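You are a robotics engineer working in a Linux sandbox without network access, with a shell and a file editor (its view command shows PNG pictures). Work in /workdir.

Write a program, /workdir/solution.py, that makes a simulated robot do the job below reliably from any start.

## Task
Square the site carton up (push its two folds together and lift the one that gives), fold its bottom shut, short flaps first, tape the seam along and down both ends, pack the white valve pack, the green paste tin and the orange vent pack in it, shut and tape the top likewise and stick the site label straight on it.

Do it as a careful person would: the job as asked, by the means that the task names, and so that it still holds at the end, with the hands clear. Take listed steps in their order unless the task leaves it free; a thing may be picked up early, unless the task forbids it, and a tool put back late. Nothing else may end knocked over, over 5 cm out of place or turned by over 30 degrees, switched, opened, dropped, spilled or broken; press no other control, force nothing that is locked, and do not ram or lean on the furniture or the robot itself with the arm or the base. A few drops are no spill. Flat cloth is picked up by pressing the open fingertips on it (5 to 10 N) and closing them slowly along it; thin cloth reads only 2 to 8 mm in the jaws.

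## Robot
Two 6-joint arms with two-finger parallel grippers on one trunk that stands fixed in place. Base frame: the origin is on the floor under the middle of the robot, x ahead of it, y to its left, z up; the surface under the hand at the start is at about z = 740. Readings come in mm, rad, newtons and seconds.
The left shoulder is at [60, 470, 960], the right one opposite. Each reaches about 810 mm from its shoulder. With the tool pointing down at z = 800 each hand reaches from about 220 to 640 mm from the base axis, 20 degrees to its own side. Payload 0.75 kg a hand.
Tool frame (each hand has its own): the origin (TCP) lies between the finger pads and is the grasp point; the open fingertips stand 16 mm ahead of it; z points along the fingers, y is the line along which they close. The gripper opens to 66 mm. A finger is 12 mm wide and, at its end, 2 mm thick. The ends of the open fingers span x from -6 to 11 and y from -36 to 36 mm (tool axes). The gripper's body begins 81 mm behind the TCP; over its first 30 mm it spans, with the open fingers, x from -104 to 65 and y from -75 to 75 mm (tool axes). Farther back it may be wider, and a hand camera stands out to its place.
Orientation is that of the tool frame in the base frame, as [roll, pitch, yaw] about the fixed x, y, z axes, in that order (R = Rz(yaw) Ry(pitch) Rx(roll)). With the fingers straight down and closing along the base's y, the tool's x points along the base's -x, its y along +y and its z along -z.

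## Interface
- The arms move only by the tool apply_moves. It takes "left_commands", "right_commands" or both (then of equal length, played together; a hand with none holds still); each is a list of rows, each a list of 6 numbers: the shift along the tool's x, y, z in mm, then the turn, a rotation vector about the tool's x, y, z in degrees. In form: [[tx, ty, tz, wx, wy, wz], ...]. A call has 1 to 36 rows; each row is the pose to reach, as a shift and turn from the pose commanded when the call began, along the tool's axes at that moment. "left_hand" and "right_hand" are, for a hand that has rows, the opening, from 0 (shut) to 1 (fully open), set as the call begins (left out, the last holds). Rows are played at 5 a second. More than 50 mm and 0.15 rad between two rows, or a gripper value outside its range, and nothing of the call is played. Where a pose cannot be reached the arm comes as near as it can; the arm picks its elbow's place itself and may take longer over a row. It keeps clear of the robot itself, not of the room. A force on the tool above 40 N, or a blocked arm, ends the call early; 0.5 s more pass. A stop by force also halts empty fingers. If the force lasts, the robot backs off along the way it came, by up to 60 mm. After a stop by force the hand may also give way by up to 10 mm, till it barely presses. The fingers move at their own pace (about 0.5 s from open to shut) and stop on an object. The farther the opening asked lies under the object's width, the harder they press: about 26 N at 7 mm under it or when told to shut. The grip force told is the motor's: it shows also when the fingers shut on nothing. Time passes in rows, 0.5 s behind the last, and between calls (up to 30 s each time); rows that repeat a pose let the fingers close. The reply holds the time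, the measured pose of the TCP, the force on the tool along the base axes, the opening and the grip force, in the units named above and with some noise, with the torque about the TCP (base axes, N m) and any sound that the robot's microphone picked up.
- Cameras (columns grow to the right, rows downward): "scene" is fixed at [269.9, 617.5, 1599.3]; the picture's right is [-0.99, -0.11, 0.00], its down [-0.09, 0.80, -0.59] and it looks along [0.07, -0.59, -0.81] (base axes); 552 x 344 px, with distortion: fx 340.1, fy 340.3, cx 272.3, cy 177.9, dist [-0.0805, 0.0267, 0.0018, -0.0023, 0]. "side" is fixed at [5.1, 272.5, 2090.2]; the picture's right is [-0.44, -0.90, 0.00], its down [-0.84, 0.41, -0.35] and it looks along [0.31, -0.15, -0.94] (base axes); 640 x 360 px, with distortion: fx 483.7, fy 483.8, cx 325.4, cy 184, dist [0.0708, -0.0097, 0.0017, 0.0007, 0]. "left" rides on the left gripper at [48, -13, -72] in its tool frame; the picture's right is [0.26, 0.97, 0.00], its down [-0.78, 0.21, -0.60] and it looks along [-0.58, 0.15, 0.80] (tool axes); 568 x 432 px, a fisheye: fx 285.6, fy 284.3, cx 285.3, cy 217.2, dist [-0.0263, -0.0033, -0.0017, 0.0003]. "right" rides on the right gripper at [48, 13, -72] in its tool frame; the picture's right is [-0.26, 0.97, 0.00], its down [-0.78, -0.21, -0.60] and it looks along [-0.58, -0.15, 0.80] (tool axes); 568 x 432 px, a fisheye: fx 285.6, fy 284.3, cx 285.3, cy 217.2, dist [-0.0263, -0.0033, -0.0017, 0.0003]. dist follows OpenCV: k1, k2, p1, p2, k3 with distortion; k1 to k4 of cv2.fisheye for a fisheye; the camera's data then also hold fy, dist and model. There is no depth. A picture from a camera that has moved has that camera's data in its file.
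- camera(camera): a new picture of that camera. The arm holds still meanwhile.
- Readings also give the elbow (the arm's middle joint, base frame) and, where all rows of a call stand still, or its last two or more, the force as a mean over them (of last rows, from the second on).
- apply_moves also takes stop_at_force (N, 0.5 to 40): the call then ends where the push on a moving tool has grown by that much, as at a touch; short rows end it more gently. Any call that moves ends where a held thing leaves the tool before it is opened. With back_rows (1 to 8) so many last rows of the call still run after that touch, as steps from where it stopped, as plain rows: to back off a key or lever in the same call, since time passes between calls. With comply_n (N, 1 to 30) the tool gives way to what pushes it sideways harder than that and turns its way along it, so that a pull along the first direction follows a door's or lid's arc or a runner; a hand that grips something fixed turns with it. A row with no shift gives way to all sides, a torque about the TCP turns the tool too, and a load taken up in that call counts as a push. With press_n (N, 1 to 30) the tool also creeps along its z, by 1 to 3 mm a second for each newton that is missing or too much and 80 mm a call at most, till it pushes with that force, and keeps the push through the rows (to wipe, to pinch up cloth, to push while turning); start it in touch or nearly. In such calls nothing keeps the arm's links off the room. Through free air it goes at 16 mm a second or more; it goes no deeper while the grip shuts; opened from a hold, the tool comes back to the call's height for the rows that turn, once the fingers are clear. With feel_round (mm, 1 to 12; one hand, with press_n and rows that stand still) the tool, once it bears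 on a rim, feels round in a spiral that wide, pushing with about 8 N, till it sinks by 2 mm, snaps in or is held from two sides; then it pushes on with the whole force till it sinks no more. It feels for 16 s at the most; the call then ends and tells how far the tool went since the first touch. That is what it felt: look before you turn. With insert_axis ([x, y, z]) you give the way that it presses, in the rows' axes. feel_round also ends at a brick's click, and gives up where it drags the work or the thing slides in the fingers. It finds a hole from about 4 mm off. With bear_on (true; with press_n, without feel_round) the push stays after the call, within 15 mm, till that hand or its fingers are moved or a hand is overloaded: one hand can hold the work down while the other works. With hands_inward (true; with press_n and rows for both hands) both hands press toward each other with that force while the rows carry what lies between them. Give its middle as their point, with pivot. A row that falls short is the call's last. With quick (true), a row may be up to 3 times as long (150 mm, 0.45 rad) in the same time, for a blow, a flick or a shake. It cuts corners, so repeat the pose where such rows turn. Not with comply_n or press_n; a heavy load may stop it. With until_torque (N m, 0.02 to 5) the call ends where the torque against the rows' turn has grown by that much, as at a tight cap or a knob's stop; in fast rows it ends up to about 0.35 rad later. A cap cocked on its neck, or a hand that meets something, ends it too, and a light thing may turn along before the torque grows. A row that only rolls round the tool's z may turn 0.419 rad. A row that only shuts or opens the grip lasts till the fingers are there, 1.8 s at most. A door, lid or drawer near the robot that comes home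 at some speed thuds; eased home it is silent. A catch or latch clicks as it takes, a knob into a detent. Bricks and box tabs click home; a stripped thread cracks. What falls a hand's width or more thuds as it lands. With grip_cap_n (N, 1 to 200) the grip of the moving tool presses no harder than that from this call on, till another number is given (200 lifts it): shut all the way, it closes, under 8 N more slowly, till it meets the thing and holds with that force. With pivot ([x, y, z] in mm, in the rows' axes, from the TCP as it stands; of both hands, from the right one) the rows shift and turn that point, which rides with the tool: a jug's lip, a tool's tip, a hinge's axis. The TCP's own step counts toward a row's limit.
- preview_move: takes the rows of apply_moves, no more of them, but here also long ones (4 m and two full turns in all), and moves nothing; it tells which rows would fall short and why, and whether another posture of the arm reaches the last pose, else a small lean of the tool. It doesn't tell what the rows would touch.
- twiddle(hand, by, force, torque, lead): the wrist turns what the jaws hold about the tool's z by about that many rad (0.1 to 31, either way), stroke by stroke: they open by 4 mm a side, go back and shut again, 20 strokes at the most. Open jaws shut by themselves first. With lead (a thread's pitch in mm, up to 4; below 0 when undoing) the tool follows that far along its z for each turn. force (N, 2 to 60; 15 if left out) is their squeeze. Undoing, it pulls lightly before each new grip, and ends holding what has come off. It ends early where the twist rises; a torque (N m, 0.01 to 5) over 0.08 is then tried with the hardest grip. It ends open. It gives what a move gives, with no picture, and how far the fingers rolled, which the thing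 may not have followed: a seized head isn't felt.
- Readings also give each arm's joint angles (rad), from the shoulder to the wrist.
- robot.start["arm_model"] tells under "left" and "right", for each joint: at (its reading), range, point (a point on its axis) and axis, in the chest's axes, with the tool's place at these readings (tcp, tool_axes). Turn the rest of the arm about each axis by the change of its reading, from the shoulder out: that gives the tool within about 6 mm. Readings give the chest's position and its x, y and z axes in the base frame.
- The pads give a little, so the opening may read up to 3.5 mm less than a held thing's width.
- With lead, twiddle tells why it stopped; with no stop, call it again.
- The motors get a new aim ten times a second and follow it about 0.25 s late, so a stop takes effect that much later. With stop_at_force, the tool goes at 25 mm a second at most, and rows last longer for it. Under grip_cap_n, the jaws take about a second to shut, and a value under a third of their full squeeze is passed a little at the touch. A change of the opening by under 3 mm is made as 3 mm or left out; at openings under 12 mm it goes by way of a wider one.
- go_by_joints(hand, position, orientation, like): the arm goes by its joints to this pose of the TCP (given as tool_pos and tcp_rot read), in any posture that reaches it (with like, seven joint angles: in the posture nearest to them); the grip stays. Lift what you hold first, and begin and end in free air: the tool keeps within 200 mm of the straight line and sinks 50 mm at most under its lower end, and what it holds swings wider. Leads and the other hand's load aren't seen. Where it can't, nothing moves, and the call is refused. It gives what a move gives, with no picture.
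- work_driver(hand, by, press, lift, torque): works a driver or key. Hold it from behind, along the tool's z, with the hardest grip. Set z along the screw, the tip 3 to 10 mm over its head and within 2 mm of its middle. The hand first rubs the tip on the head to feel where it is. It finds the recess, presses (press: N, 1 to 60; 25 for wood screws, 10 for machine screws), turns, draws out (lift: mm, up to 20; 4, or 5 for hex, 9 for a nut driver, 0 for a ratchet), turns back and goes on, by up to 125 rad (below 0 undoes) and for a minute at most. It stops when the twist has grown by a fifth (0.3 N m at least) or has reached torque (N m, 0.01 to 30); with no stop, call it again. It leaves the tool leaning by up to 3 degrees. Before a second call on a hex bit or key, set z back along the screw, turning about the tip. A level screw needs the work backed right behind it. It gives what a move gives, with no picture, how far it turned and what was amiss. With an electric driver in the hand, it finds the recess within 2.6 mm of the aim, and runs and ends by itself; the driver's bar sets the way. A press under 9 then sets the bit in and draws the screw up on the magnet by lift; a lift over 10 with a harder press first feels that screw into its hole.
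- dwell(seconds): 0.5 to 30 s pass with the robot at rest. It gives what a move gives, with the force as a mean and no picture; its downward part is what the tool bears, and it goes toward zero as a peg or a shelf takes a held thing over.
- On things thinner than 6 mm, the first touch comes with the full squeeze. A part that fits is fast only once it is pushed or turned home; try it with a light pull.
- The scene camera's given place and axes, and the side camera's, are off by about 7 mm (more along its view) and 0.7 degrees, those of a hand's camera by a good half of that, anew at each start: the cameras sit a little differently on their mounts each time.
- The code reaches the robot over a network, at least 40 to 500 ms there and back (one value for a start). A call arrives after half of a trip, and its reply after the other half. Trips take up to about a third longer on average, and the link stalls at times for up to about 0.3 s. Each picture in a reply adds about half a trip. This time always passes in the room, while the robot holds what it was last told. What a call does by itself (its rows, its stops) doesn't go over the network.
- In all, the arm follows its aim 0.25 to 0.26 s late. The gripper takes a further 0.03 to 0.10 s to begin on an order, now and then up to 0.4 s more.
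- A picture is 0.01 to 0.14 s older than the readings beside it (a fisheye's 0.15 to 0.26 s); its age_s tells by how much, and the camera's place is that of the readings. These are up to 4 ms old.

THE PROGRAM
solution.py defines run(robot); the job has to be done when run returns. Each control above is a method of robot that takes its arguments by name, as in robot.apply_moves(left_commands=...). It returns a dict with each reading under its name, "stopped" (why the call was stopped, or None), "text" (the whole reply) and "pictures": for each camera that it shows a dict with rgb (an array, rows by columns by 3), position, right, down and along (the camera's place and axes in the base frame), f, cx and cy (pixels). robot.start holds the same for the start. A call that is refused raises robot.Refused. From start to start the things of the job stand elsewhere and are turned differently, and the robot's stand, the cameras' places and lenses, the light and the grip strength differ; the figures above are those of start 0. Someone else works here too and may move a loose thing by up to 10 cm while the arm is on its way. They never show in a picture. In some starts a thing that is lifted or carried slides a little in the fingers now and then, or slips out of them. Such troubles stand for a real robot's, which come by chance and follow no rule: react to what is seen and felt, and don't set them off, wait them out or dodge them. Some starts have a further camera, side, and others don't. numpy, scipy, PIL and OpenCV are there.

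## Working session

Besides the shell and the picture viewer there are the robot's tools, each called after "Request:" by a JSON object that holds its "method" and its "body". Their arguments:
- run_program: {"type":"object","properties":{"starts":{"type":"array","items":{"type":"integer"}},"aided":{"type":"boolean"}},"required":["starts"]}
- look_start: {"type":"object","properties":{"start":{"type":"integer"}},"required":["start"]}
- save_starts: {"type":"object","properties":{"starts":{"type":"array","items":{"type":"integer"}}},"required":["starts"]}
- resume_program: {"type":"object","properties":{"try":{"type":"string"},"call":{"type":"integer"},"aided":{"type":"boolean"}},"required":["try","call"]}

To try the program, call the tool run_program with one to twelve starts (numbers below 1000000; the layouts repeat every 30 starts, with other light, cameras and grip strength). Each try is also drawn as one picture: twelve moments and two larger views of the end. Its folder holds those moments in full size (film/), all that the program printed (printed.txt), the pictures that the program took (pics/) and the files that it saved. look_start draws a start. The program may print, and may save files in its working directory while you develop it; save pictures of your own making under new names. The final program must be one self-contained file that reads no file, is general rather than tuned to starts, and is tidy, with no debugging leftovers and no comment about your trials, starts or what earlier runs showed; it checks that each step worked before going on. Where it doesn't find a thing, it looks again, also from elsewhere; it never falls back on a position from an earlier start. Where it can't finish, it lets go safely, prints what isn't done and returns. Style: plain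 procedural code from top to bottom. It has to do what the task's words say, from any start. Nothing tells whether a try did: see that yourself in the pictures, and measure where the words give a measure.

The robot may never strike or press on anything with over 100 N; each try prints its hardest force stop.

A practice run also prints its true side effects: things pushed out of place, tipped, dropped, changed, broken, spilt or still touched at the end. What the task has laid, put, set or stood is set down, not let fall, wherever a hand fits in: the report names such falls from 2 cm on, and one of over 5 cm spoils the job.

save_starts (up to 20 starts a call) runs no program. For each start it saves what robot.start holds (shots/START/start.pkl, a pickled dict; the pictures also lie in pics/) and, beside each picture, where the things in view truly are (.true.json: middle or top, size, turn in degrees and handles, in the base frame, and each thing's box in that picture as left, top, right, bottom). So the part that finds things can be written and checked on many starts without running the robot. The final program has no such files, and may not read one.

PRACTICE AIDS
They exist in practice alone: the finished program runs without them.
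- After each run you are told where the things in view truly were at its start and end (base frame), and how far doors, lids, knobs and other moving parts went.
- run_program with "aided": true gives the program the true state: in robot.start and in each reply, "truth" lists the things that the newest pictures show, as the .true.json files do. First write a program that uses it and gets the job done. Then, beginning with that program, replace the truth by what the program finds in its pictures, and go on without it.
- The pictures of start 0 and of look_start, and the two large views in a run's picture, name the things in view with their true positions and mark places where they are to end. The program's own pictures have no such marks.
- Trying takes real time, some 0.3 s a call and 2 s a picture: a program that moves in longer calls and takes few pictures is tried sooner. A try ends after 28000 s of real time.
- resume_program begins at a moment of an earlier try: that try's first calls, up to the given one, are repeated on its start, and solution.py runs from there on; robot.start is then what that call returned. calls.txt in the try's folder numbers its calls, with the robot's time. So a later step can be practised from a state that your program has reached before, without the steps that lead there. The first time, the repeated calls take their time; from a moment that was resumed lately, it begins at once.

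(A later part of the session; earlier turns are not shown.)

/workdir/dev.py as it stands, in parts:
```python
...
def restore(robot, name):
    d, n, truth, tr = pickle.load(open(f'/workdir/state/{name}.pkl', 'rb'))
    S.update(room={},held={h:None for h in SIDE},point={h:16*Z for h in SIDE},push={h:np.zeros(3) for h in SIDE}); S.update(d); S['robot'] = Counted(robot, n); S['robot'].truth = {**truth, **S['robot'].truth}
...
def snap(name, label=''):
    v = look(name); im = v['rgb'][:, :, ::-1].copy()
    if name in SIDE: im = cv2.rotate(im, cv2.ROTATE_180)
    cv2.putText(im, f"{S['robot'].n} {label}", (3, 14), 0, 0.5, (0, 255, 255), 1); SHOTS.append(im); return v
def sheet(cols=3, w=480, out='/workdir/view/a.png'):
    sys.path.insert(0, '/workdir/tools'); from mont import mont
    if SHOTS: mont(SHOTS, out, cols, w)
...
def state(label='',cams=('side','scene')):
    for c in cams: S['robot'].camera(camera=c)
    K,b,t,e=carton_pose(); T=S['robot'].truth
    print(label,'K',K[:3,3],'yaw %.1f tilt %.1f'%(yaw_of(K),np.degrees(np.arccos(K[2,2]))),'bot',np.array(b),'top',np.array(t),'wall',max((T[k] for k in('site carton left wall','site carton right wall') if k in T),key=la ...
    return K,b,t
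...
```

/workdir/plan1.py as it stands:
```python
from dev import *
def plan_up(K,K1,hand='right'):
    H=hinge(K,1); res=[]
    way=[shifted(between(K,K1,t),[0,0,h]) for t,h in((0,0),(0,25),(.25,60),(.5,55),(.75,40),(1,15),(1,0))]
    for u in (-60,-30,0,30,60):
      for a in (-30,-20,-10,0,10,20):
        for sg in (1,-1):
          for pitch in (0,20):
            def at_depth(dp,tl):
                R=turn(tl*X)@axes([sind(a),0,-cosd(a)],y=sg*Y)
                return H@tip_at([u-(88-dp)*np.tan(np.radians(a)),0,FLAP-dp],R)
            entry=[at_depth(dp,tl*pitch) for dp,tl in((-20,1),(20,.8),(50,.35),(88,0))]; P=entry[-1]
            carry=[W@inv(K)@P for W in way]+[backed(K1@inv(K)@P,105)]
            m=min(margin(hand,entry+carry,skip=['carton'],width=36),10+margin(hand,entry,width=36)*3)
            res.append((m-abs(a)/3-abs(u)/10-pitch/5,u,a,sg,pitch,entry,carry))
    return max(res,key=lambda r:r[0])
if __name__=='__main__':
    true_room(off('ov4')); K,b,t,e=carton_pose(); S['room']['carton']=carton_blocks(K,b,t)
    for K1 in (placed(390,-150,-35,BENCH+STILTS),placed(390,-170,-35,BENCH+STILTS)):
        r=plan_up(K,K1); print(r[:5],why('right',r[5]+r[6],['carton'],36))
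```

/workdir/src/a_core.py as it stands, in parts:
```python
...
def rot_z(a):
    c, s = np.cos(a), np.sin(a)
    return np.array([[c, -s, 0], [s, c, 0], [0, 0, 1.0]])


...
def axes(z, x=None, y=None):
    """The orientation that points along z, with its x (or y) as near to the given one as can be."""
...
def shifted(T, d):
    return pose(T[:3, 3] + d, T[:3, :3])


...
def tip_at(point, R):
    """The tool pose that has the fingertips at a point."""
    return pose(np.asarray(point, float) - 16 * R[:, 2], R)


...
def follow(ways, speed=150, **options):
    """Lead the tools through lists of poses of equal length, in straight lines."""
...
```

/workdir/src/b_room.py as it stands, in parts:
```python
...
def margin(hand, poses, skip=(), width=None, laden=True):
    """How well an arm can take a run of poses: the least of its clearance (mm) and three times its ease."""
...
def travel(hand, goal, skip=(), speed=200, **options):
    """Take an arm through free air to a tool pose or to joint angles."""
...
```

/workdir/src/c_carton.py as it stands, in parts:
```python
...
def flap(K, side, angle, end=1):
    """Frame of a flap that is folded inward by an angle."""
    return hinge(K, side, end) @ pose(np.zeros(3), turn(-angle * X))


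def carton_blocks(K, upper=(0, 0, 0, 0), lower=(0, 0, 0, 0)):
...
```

View /workdir/view/a.png

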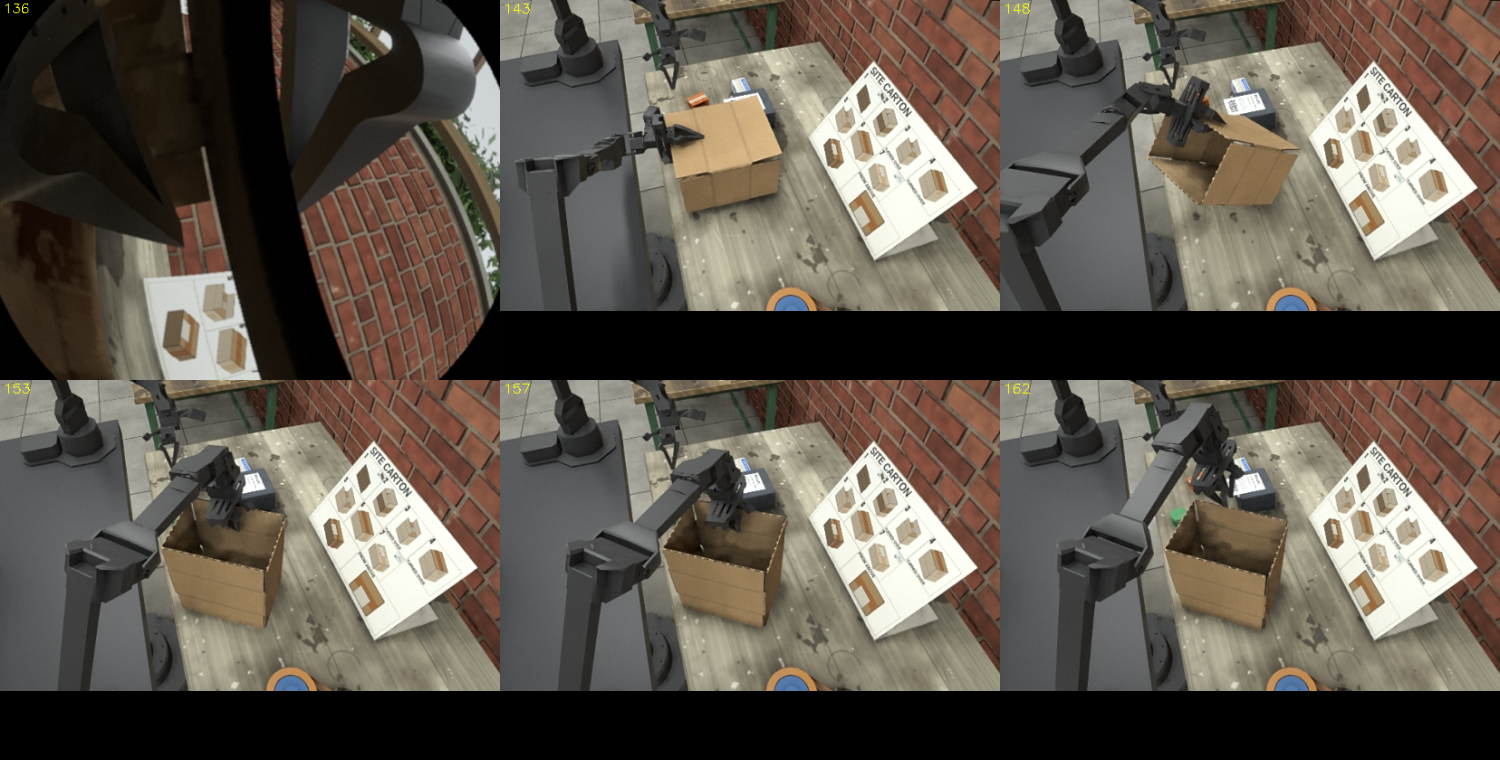

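```bash
cd /workdir
cat > solution.py <<'E'
import sys; sys.path.insert(0,'/workdir')
from dev import *
def run(robot):
    restore(robot,'up4'); hand='right'
    K,b,t=state('start'); S['room']['carton']=carton_blocks(K,b,t)
    u=K[:3,0]; R=axes(-Z+0.15*K[:3,1],y=u); R=max((R,R@rot_z(np.pi)),key=lambda R:margin(hand,[tip_at([450,-200,950],R)],skip=['carton']))
    def P(K,a,r=60,off=0): return tip_at(at(flap(K,0,a),[0,-BOARD/2-2-off,r]),R)
    travel(hand,shifted(P(K,0,off=22),60*Z),grip={hand:0}); follow({hand:[P(K,0,off=22)]},60)
    a0=0
    for top in (30,60,90,115,140):
        follow({hand:[P(K,a,r=60 if a<100 else 50) for a in np.linspace(a0,top,6)]},40); K2,b,t=state(f'at {top}',['side']); 
        if top>=90: snap('scene')
        follow({hand:[P(K,a,off=o) for a,o in ((top-20,0),(max(top-65,0),12))]},40); K,b,t=state('  released',['side']); a0=b[0]
    S['robot'].dwell(seconds=20); state('later',['side']); snap('scene')
    sheet(2,552)
E
```

```text
(no output)
```

Request:
{"method": "resume_program", "body": {"try": "025_start4", "call": 162, "aided": true}}

```text
start 4: the program ran to its end; ended at 365 s after 31 calls; force stops 0; side effects: site carton right is still touched; site carton left is still touched; picture: runs/026_start4/film.png
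truly, at the start (base frame, mm): site carton middle [415.0, -75.0, 742.0], turned -90.0 degrees; white valve pack middle [558.0, 272.0, 759.0], turned -89.0 degrees; site carton inside top [370.0, -75.0, 818.0], turned -90.0 degrees; green paste tin middle [315.0, 92.0, 758.0], turned 2.0 degrees; orange vent pack middle [402.0, 265.0, 756.0], turned -163.0 degrees; site label middle [530.0, 150.0, 815.0], turned -90.0 degrees; label feeder middle [556.0, 150.0, 777.0], turned -90.0 degrees; site carton left bottom flap middle [330.0, -40.0, 748.0], turned to 0.0 degrees (shut 90.0, open 0.0); site carton front bottom flap middle [326.0, -75.0, 742.0], turned to 0.0 degrees (shut 90.0, open 0.0); site carton back bottom flap middle [326.0, -225.0, 751.0], turned to 0.0 degrees (shut 90.0, open 0.0); site carton left wall middle [415.0, -40.0, 748.0], turned to 2.0 degrees (shut 90.0, open 0.0); site carton right bottom flap middle [330.0, -260.0, 744.0], turned to -0.0 degrees (shut 90.0, open 0.0); site carton back wall middle [415.0, -225.0, 751.0], turned to 178.0 degrees (shut 90.0, open 0.0); site carton right wall middle [415.0, -260.0, 744.0], turned to 2.0 degrees (shut 90.0, open 0.0); site carton left top flap middle [500.0, -40.0, 748.0], turned to 0.0 degrees (shut 90.0, open 0.0); site carton front top flap middle [504.0, -75.0, 742.0], turned to 0.0 degrees (shut 90.0, open 0.0)
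truly, at the end (base frame, mm): site carton middle [235.0, -148.0, 887.0], turned -49.0 degrees; white valve pack middle [558.0, 272.0, 759.0], turned -89.0 degrees; site carton inside top [262.0, -92.0, 950.0], turned -49.0 degrees; green paste tin middle [315.0, 125.0, 758.0], turned 9.0 degrees; orange vent pack middle [402.0, 265.0, 756.0], turned -163.0 degrees; site label middle [530.0, 151.0, 815.0], turned -91.0 degrees; site carton right wall middle [311.0, -149.0, 929.0], turned to 130.9 degrees (shut 90.0, open 0.0); site carton right bottom flap middle [263.0, -145.0, 999.0], turned to 12.5 degrees (shut 90.0, open 0.0); site carton back wall middle [250.0, 4.0, 888.0], turned to 49.1 degrees (shut 90.0, open 0.0); site carton front bottom flap middle [190.0, -147.0, 963.0], turned to -6.8 degrees (shut 90.0, open 0.0); site carton back bottom flap middle [207.0, 8.0, 965.0], turned to -0.5 degrees (shut 90.0, open 0.0); site carton right top flap middle [353.0, -153.0, 856.0], turned to -1.2 degrees (shut 90.0, open 0.0); site carton front top flap middle [279.0, -152.0, 810.0], turned to 0.8 degrees (shut 90.0, open 0.0); site carton back top flap middle [296.0, 3.0, 812.0], turned to -6.9 degrees (shut 90.0, open 0.0); site carton left wall middle [175.0, 6.0, 846.0], turned to 130.9 degrees (shut 90.0, open 0.0); site carton left bottom flap middle [133.0, 9.0, 920.0], turned to 0.3 degrees (shut 90.0, open 0.0)
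truly, parts that move: site carton left bottom flap turns from 90 (shut) to 0 (open) degrees: 0 at the start, 0 to 1.3 on the way, 0.3 at the end; site carton front bottom flap turns from 90 (shut) to 0 (open) degrees: 0 at the start, -17 to 1.1 on the way, -6.8 at the end; site carton back bottom flap turns from 90 (shut) to 0 (open) degrees: 0 at the start, -0.5 to 2.1 on the way, -0.5 at the end; site carton left wall turns from 90 (shut) to 0 (open) degrees: 2 at the start, 2 to 135 on the way, 130.9 at the end; site carton right bottom flap turns from 90 (shut) to 0 (open) degrees: -0 at the start, -0 to 33.5 on the way, 12.5 at the end; site carton back wall turns from 90 (shut) to 0 (open) degrees: 178 at the start, 45 to 178 on the way, 49.1 at the end; site carton right wall turns from 90 (shut) to 0 (open) degrees: 2 at the start, 2 to 135 on the way, 130.9 at the end; site carton left top flap turns from 90 (shut) to 0 (open) degrees: 0 at the start, 0 to 12.7 on the way, 12.1 at the end
start K [ 400.  -168.   866.2] yaw -34.8 tilt 0.1 bot [0.2 1.2 1.3 1.1] top [ 0.4 -6.9 12.1  1.1] wall 88.7 err 1 
at 30 K [ 377.1 -150.9  866.4] yaw -36.4 tilt 1.5 bot [2.4 1.2 1.3 1.1] top [ 0.4 -6.9 12.1  1. ] wall 86.1 err 20 
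  released K [ 374.2 -147.9  866.3] yaw -36.9 tilt 0.1 bot [1.5 1.2 1.3 1.1] top [ 0.4 -6.9 12.1  1. ] wall 86.1 err 3 
at 60 K [ 326.8 -109.8  866.3] yaw -37.1 tilt 0.1 bot [2.6 1.2 1.3 1.1] top [ 0.4 -6.9 12.1  1. ] wall 85.8 err 3 
  released K [ 326.2 -110.   866.4] yaw -36.8 tilt 0.1 bot [1.5 1.2 1.3 1.1] top [ 0.4 -6.9 12.1  1. ] wall 85.8 err 3 
at 90 K [298.7 -88.5 866.4] yaw -29.7 tilt 1.8 bot [29.   1.2  1.3 -4.8] top [ 0.4 -6.6 12.1 -1. ] wall 103.0 err 32 
  released K [304.7 -77.8 866.3] yaw -29.9 tilt 0.3 bot [12.2  1.2  1.3 -1.4] top [ 0.4 -6.6 12.1 -0.7] wall 95.1 err 4 
at 115 K [271.5 -66.1 866.4] yaw -17.7 tilt 1.7 bot [ 33.5   1.2   1.3 -17. ] top [ 0.4 -7.  12.1 -1.2] wall 119.6 err 25 
  released K [271.3 -64.8 875.5] yaw -21.8 tilt 11.1 bot [16.   1.1  1.3 -5.4] top [ 0.4 -7.3 12.1  0.6] wall 115.3 err 21 
at 140 K [247.4 -81.5 869. ] yaw -29.9 tilt 7.1 bot [ 16.4   0.8   1.  -10.7] top [-1.2 -9.8 12.1  4.3] wall 135.0 err 40 
  released K [239.9 -76.  886.3] yaw -31.8 tilt 27.9 bot [12.5 -0.5  0.3 -6.8] top [-1.2 -6.9 12.1  0.8] wall 130.9 err 32 
later K [239.9 -76.  886.4] yaw -31.8 tilt 27.9 bot [12.5 -0.5  0.3 -6.8] top [-1.2 -6.9 12.1  0.8] wall 130.9 err 32
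```

```bash
cd /workdir && ls && wc -l src/*.py dev.py plan1.py
```

```text
__pycache__
dev.py
exp.py
lib0.py
pics
plan1.py
runs
shots
solution.py
src
start0
state
tools
view
  502 src/a_core.py
  138 src/b_room.py
   31 src/c_carton.py
  110 dev.py
   20 plan1.py
  801 total
```

```bash
cd /workdir && cat src/a_core.py
```

```text
import numpy as np
import cv2
from scipy.optimize import least_squares
from scipy.spatial.transform import Rotation

X, Y, Z = np.eye(3)
BENCH = 740.0
SIDE = {"left": -1, "right": 1}
S = {}  # what the program knows: readings, calibration, the things on the bench


class Trouble(Exception):
    """A step did not work and cannot be made good."""


# ---------------------------------------------------------------- geometry

def unit(v):
    v = np.asarray(v, float)
    return v / np.linalg.norm(v)


def pose(p, R=None):
    T = np.eye(4)
    T[:3, 3] = p
    if R is not None:
        T[:3, :3] = R
    return T


def inv(T):
    return pose(-T[:3, :3].T @ T[:3, 3], T[:3, :3].T)


def at(T, points):
    return np.asarray(points, float) @ T[:3, :3].T + T[:3, 3]


def turn(degrees):
    return Rotation.from_rotvec(np.radians(np.asarray(degrees, float))).as_matrix()


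def angles(R):
    return np.degrees(Rotation.from_matrix(R).as_rotvec())


def rot_z(a):
    c, s = np.cos(a), np.sin(a)
    return np.array([[c, -s, 0], [s, c, 0], [0, 0, 1.0]])


def rot_y(a):
    c, s = np.cos(a), np.sin(a)
    return np.array([[c, 0, s], [0, 1.0, 0], [-s, 0, c]])


def sind(a):
    return np.sin(np.radians(a))


def cosd(a):
    return np.cos(np.radians(a))


def wrap(a, period=360.0):
    return (a + period / 2) % period - period / 2


def placed(x, y, yaw, z=BENCH):
    return pose([x, y, z], rot_z(np.radians(yaw)))


def yaw_of(T):
    return np.degrees(np.arctan2(T[1, 0], T[0, 0]))


def axes(z, x=None, y=None):
    """The orientation that points along z, with its x (or y) as near to the given one as can be."""
    z = unit(z)
    if x is None:
        x = np.cross(y, z)
    x = unit(x - z * np.dot(x, z))
    return np.column_stack([x, np.cross(z, x), z])


def shifted(T, d):
    return pose(T[:3, 3] + d, T[:3, :3])


def turned(T, point, degrees):
    R = turn(degrees)
    return pose(point + R @ (T[:3, 3] - point), R @ T[:3, :3])


def tip_at(point, R):
    """The tool pose that has the fingertips at a point."""
    return pose(np.asarray(point, float) - 16 * R[:, 2], R)


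def gap(A, B):
    """Shift (mm) and turn (degrees) from pose A to pose B, in base axes."""
    return np.r_[B[:3, 3] - A[:3, 3], angles(B[:3, :3] @ A[:3, :3].T)]


def between(A, B, t):
    d = gap(A, B) * t
    return pose(A[:3, 3] + d[:3], turn(d[3:]) @ A[:3, :3])


# ---------------------------------------------------------------- the arms

LOW = np.array([-3.054, -1.815, 0.035, -3.054, 0.0, -3.054])
HIGH = np.array([3.054, 1.2217, 3.1067, 3.054, 2.199, 3.054])
SOFTNESS = np.radians([0.8, 0.165, 0.13, 0.8, 0.48, 0.9])  # per N m
FRICTION = np.radians([0.13, 0.66, 0.42, 0.16, 0.2, 0.17])
PARKED = np.radians([-12.0, -14.0, 98.0, 0.0, 92.0, 0.0])


def links(hand, q):
    """Frames of the upper arm, the forearm, the wrist and the tool."""
    s = SIDE[hand]
    upper = pose([60, -470 * s, 960], rot_z(s * q[0]) @ rot_y(q[1]))
    fore = upper @ pose([60, 0, 300], rot_y(q[2]))
    wrist = fore @ pose([0, 0, 300], rot_z(s * q[3]) @ rot_y(q[4]))
    return upper, fore, wrist, wrist @ pose([0, 0, 200], rot_z(s * q[5]))


def forward(hand, q):
    return links(hand, q)[3]


def inverse(hand, T):
    """Joint angles for a tool pose, with the wrist bent forward; None where the arm is too short."""
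    s = SIDE[hand]
    w = T[:3, 3] - 200 * T[:3, 2] - [60, -470 * s, 960]
    out, upper = np.hypot(w[0], w[1]), np.hypot(60, 300)
    c = (w @ w - upper ** 2 - 300 ** 2) / (600 * upper)
    if abs(c) > 1:
        return None
    bend, crank = np.arccos(c), np.arctan2(60, 300)
    waist = np.arctan2(w[1], w[0])
    shoulder = np.arctan2(out, w[2]) - np.arctan2(300 * np.sin(bend), upper + 300 * np.cos(bend)) - crank
    M = (rot_z(waist) @ rot_y(shoulder + bend + crank)).T @ T[:3, :3]
    return np.array([s * waist, shoulder, bend + crank, s * np.arctan2(M[1, 2], M[0, 2]),
                     np.arccos(np.clip(M[2, 2], -1, 1)), s * np.arctan2(M[2, 1], -M[2, 0])])


def leeway(q):
    """Degrees left to the nearest joint limit, the stretched elbow or the stretched wrist."""
    if q is None:
        return -90.0
    return np.degrees(min((q - LOW).min(), (HIGH - q).min(), (q[2] - 0.4) / 2))


def sag(hand, q, push=np.zeros(3)):
    """How far the joints give under the arm's weight, its load and a push (N) that it exerts."""
    s = SIDE[hand]
    upper, fore, wrist, tool = links(hand, q)
    axis = np.array([s * Z, upper[:3, 1], fore[:3, 1], s * fore[:3, 2], wrist[:3, 1], s * wrist[:3, 2]])
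    lever = np.zeros((6, 3))
    lever[:2] += 5.9 * upper[:3, 2] + upper[:3, 0]
    lever[:3] += 3.3 * fore[:3, 2]
    lever += 0.65 * wrist[:3, 2] - 0.1 * tool[:3, 0]
    weight, centre = S["load"][hand]
    origin = np.array([upper[:3, 3]] * 2 + [fore[:3, 3]] + [wrist[:3, 3]] * 3)
    lever += weight * (at(tool, centre) - origin) / 1000
    torque = np.cross(lever, -Z) - np.cross(at(tool, S["point"][hand]) - origin, push) / 1000
    return SOFTNESS * (torque * axis).sum(1)


def read_pose(reply, hand):
    return pose(reply[hand + "_tool_pos"], Rotation.from_euler("xyz", reply[hand + "_tcp_rot"]).as_matrix())


def joints(hand):
    """The true joint angles, from the last reading."""
    return S["read"][hand] + S["offset"][hand]


def tool(hand):
    return forward(hand, joints(hand))


def opening(hand):
    return S["reply"][hand + "_grip_width"]


def force(hand):
    return np.array(S["reply"][hand + "_force"], float)


def take_readings(reply):
    S["reply"] = {k: v for k, v in reply.items() if k != "pictures"}
    for hand in SIDE:
        told = np.array(reply[hand + "_joint angles"])[[0, 1, 3, 4, 5, 6]]
        fine = inverse(hand, read_pose(reply, hand))
        S["read"][hand] = fine if fine is not None and np.abs(fine - told).max() < 0.02 else told


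def trust_reading(hand):
    """In free air the reading shows where the motors are aimed."""
    q = S["read"][hand]
    S["command"][hand] = forward(hand, q - sag(hand, q) + FRICTION * S["drag"][hand])
    S["aim"][hand], S["push"][hand] = joints(hand), np.zeros(3)


def commands(hand, path, push):
    """Motor poses that bring the true tool along a path of joint angles, against sag and friction."""
    out, before, drag = [], S["aim"][hand], S["drag"][hand]
    for q, now in zip(path, np.linspace(S["push"][hand], push, len(path) + 1)[1:]):
        drag = np.clip(drag + (q - before) / 0.002, -1, 1)
        before = q
        out.append((forward(hand, q - S["offset"][hand] - sag(hand, q, now) + FRICTION * drag), drag, q, now))
    return out


def play(paths, grip=None, push=None, **options):
    """Play joint paths of equal length, a row a point. Returns why they were stopped, or None.

    The hands named in push bear on something, with a force that changes steadily to the one given."""
    push = push or {}
    steps = {hand: commands(hand, path, push.get(hand, np.zeros(3))) for hand, path in paths.items()}
    first = {hand: S["command"][hand] for hand in paths}
    rows = {hand: [] for hand in paths}
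    for k in range(len(next(iter(steps.values())))):
        hops = [gap(first[hand], steps[hand][k][0]) for hand in paths]
        parts = int(max(max(np.linalg.norm(d[:3]) / 48, np.linalg.norm(d[3:]) / 8.3) for d in hops)) + 1
        for hand in paths:
            T, *rest = steps[hand][k]
            rows[hand] += [(between(first[hand], T, (i + 1) / parts), *rest) for i in range(parts)]
            first[hand] = T
    total = len(rows[hand])
    size = -(-total // -(-total // 36))
    for k in range(0, total, size):
        call = dict(options)
        for hand in paths:
            moves = [inv(S["command"][hand]) @ T for T, *_ in rows[hand][k:k + size]]
            call[hand + "_commands"] = [np.r_[M[:3, 3], angles(M[:3, :3])].round(3).tolist() for M in moves]
            if grip and hand in grip and k == 0:
                call[hand + "_hand"] = float(np.clip(grip[hand] / 66, 0, 1))
        reply = S["robot"].apply_moves(**call)
        take_readings(reply)
        for hand in paths:
            S["command"][hand], S["drag"][hand], S["aim"][hand], S["push"][hand] = rows[hand][k:k + size][-1]
            if reply["stopped"] or hand not in push:
                trust_reading(hand)
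            if reply["stopped"] and "now the measured" in reply["stopped"]:
                S["command"][hand] = read_pose(reply, hand)
        if reply["stopped"]:
            return reply["stopped"]
    return None


def paced(paths, speed):
    """Resample joint paths of equal length to rows at a tool speed (mm/s), easing in and out."""
    cost = 0
    for hand, path in paths.items():
        tools = [forward(hand, q) for q in path]
        hops = np.array([gap(a, b) for a, b in zip(tools, tools[1:])])
        cost = np.maximum(cost, np.maximum.reduce([
            np.linalg.norm(hops[:, :3], axis=1), 5.0 * np.linalg.norm(hops[:, 3:], axis=1),
            170 * np.abs(np.diff(path, axis=0)).max(1)]))
    way = np.r_[0, np.cumsum(cost + 1e-6)]
    count = int(way[-1] / (speed / 5)) + 1
    pace = np.minimum(1.0, 0.4 * np.minimum(np.arange(1, count + 3), np.arange(count + 2, 0, -1)))
    if way[-1] < 8:
        pace = np.ones(1)
    marks = np.cumsum(pace) / pace.sum() * way[-1]
    return {hand: np.column_stack([np.interp(marks, way, column) for column in np.array(path).T])
            for hand, path in paths.items()}


def solved(hand, poses):
    path = [inverse(hand, T) for T in poses]
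    if any(leeway(q) < 0 for q in path):
        raise Trouble(f"the {hand} arm cannot reach along its way")


def follow(ways, speed=150, **options):
    """Lead the tools through lists of poses of equal length, in straight lines."""
    paths = {}
    for hand, way in ways.items():
        way = [forward(hand, S["aim"][hand])] + list(way)
        parts = max(1, 12 // (len(way) - 1))
        paths[hand] = solved(hand, way[:1] + [between(a, b, (i + 1) / parts)
                                              for a, b in zip(way, way[1:]) for i in range(parts)])
    return play(paced(paths, speed), **options)


def swing(goals, speed=200, **options):
    """Go to joint angles on a straight line of the joints."""
    return play(paced({hand: np.linspace(S["aim"][hand], q, 16) for hand, q in goals.items()}, speed), **options)


def settle(goals, within=1.5):
    """Take out what the soft joints have left over at poses in free air."""
    for _ in range(3):
        off = {hand: T for hand, T in goals.items() if np.linalg.norm(gap(tool(hand), T)[:3]) > within}
        if not off:
            return
        play({hand: solved(hand, [T]) for hand, T in off.items()})


def bear(push, rows=4):
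    """Change the force with which the hands push where they stand."""
    return play({hand: [S["aim"][hand]] * rows for hand in push}, push=push)


def set_grip(hand, width, rows=3, **options):
    """Work the fingers while the arm stands still."""
    reply = S["robot"].apply_moves(**{hand + "_commands": [[0.0] * 6] * rows,
                                      hand + "_hand": float(np.clip(width / 66, 0, 1))}, **options)
    take_readings(reply)
    return opening(hand)


def begin(robot):
    S.update(robot=robot, read={}, command={}, aim={}, push={}, mount={}, told_mount={}, fixed={}, room={},
             held={hand: None for hand in SIDE})
    for name in ("offset", "drag"):
        S[name] = {hand: np.zeros(6) for hand in SIDE}
    S["load"] = {hand: (0.0, np.zeros(3)) for hand in SIDE}
    S["point"] = {hand: 16 * Z for hand in SIDE}
    take_readings(robot.start)
    for hand in SIDE:
        S["mount"][hand] = S["told_mount"][hand] = (
            inv(read_pose(robot.start, hand)) @ told_place(robot.start["pictures"][hand]))
        trust_reading(hand)


# ---------------------------------------------------------------- the cameras

def told_place(picture):
    u, _, v = np.linalg.svd(np.column_stack([picture["right"], picture["down"], picture["along"]]))
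    return pose(picture["position"], u @ v)


def place_of(view):
    """Where the camera of a picture truly was."""
    name = view["name"]
    if name in SIDE:
        return forward(name, view["read"] + S["offset"][name]) @ S["mount"][name]
    return S["fixed"].get(name, told_place(view))


def look(name):
    """A new picture, with its camera's true place."""
    if name in SIDE:
        take_readings(S["robot"].dwell(seconds=0.5))
    view = dict(S["robot"].camera(camera=name)["pictures"][name], name=name)
    if name in SIDE:
        q = inverse(name, told_place(view) @ inv(S["told_mount"][name]))
        view["read"] = q if q is not None and np.abs(q - S["read"][name]).max() < 0.03 else S["read"][name]
    view["place"] = place_of(view)
    return view


def project(view, points):
    """Pixels of points in the base frame."""
    points = np.asarray(points, float)
    x, y, z = at(inv(view["place"]), points.reshape(-1, 3)).T
    k = view["dist"]
    if view["model"] == "fisheye":
        r = np.hypot(x, y) + 1e-9
        t = np.arctan2(r, z)
        t2 = np.minimum(t * t, 2.5)
        g = t * (1 + t2 * (k[0] + t2 * (k[1] + t2 * (k[2] + t2 * k[3])))) / r
        u, v = x * g, y * g
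    else:
        x, y = x / np.maximum(z, 1.0), y / np.maximum(z, 1.0)
        r2 = np.minimum(x * x + y * y, 1.5)
        g = 1 + r2 * (k[0] + r2 * (k[1] + r2 * k[4]))
        u = x * g + 2 * k[2] * x * y + k[3] * (r2 + 2 * x * x)
        v = y * g + 2 * k[3] * x * y + k[2] * (r2 + 2 * y * y)
    pixels = np.stack([u * view["f"] + view["cx"], v * view["fy"] + view["cy"]], -1)
    return pixels.reshape(points.shape[:-1] + (2,))


def in_picture(view, pixels, rim=4):
    rows, columns = view["rgb"].shape[:2]
    u, v = pixels[..., 0], pixels[..., 1]
    inside = (u > rim) & (v > rim) & (u < columns - 1 - rim) & (v < rows - 1 - rim)
    if view["model"] == "fisheye":
        inside &= np.hypot(u - view["cx"], v - view["cy"]) < 0.98 * view["f"] - rim
    return inside


def grid(corner, right, down, columns, rows):
    return (np.asarray(corner, float) + np.arange(columns)[None, :, None] * np.asarray(right, float)
            + np.arange(rows)[:, None, None] * np.asarray(down, float))


def sampled(view, points, image=None):
    """What a picture shows at an array (rows, columns, 3) of points, and which of them are in it."""
    pixels = project(view, points).astype(np.float32)
    image = view["rgb"] if image is None else image
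    return cv2.remap(image, pixels[..., 0], pixels[..., 1], cv2.INTER_LINEAR), in_picture(view, pixels)


# ---------------------------------------------------------------- calibration

SURVEY = np.radians([[-26, 10, 110, 61, 65, 99], [53, 7, 100, 4, 60, 83], [34, 29, 74, 34, 82, 42],
                     [47, 46, 59, -35, 83, -120], [66, 25, 86, -48, 99, -111], [36, -32, 154, -66, 50, -48],
                     [-57, -23, 141, 54, 66, 8]])


def bench_marks(view):
    """Marks in the grain of the bench: their places on it, their looks and their rays in the camera."""
    eye = view["place"][:3, 3]
    points = grid([230, eye[1] - 450, BENCH], X, Y, 620, 900)
    flat, inside = sampled(view, points)
    inside &= np.linalg.norm(points - eye, axis=2) < 1.9 * (eye[2] - BENCH)
    grey = cv2.GaussianBlur(cv2.cvtColor(flat, cv2.COLOR_RGB2GRAY), (0, 0), 0.8)
    sift = cv2.SIFT_create(contrastThreshold=0.008, edgeThreshold=8)
    found = sift.detect(grey, cv2.erode(inside.astype(np.uint8), np.ones((9, 9))))
    found = sorted({k.pt: k for k in found}.values(), key=lambda k: -k.response)[:1500]
    if len(found) < 12:
        return None
    for k in found:
        k.angle = 0
    found, looks = sift.compute(grey, found)
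    places = points[0, 0] + np.array([[*k.pt, 0] for k in found])
    return places, looks, at(inv(view["place"]), places)


def shared_marks(a, b, reach):
    """Rays to the marks that two pictures have in common."""
    unlike = (a[1] ** 2).sum(1)[:, None] + (b[1] ** 2).sum(1) - 2 * a[1] @ b[1].T
    unlike[np.hypot(a[0][:, :1] - b[0][:, 0], a[0][:, 1:2] - b[0][:, 1]) > reach] = 1e9
    partner, best = unlike.argmin(1), np.partition(unlike, 1, axis=1)
    i = np.flatnonzero((best[:, 0] < 0.7 * best[:, 1]) & (best[:, 0] < 260 ** 2)
                       & (unlike.argmin(0)[partner] == np.arange(len(partner))))
    if len(i) < 12:
        return None
    _, fits = cv2.findHomography(a[0][i, :2], b[0][partner[i], :2], cv2.RANSAC, 1.5)
    if fits is None or fits.sum() < 12:
        return None
    i = i[fits.ravel() > 0]
    return a[2][i], b[2][partner[i]]


def calibrate(views):
    """Find the joints' offsets and the hand cameras' mounts that make all pictures of the bench agree."""
    spread = np.tile([2, 1, 1, 2, 2, 2, 4, 4, 4, 0.4, 0.4, 0.4], 2)

    def adopt(errors):
        for hand, e in zip(SIDE, errors.reshape(2, 12)):
            S["offset"][hand] = np.radians(e[:6])
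            S["mount"][hand] = shifted(pose(np.zeros(3), turn(e[9:])) @ S["told_mount"][hand], e[6:9])
        for view in views:
            view["place"] = place_of(view)

    def mismatch(errors):
        adopt(errors)
        places = np.array([view["place"] for view in views])
        hits, ranges = [], 0
        for index, ray in ((first, rays_a), (second, rays_b)):
            way = np.einsum("nij,nj->ni", places[index, :3, :3], ray)
            way *= ((BENCH - places[index, 2, 3]) / way[:, 2])[:, None]
            hits.append(places[index, :2, 3] + way[:, :2])
            ranges = ranges + np.linalg.norm(way, axis=1)
        return (hits[0] - hits[1]) * (600 / ranges)[:, None]

    errors = np.zeros(24)
    for reach, scales in ((110, (30, 10, 4, 2, 1)), (6, (1, 0.7, 0.7))):
        marks = [bench_marks(view) for view in views]
        pairs = [(i, j, shared_marks(marks[i], marks[j], reach))
                 for i in range(len(views)) for j in range(i) if marks[i] and marks[j]]
        pairs = [p for p in pairs if p[2]]
        if sum(views[i]["name"] != views[j]["name"] for i, j, _ in pairs) < 2 or len(pairs) < len(views):
            return False
        first, second = (np.concatenate([[p[k]] * len(p[2][0]) for p in pairs]) for k in (0, 1))
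        rays_a, rays_b = (np.vstack([p[2][k] for p in pairs]) for k in (0, 1))
        share = np.concatenate([[min(1.0, 30 / len(p[2][0]))] * len(p[2][0]) for p in pairs])
        for scale in scales:
            for _ in range(2):
                miss = mismatch(errors)
                weight = np.repeat(share / (scale ** 2 + (miss ** 2).sum(1)), 2)
                slope = np.column_stack([(mismatch(errors + d) - miss).ravel() * 1e3 for d in np.eye(24) / 1e3])
                errors = errors - np.linalg.solve(slope.T @ (slope * weight[:, None]) + np.diag(spread ** -2.0),
                                                  slope.T @ (miss.ravel() * weight) + errors / spread ** 2)
        left_over = np.median(np.linalg.norm(mismatch(errors), axis=1))
    for hand in SIDE:
        S["aim"][hand] = joints(hand)
    S["fit"] = (len(pairs), len(first), left_over, errors)
    return left_over < 1.5


def survey():
    """Look the bench over with both hand cameras and calibrate the arms on what they saw."""
    views = []
    swing({hand: PARKED for hand in SIDE})
    for extra in (0.0, 0.12):
        for hand in SIDE:
            for q in SURVEY:
                swing({hand: q - [extra, 0, extra / 2, 0, 0, 2 * extra]})
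                views.append(look(hand))
            swing({hand: PARKED})
        if calibrate(views):
            return views
    raise Trouble("the arms could not be calibrated on the bench")
```

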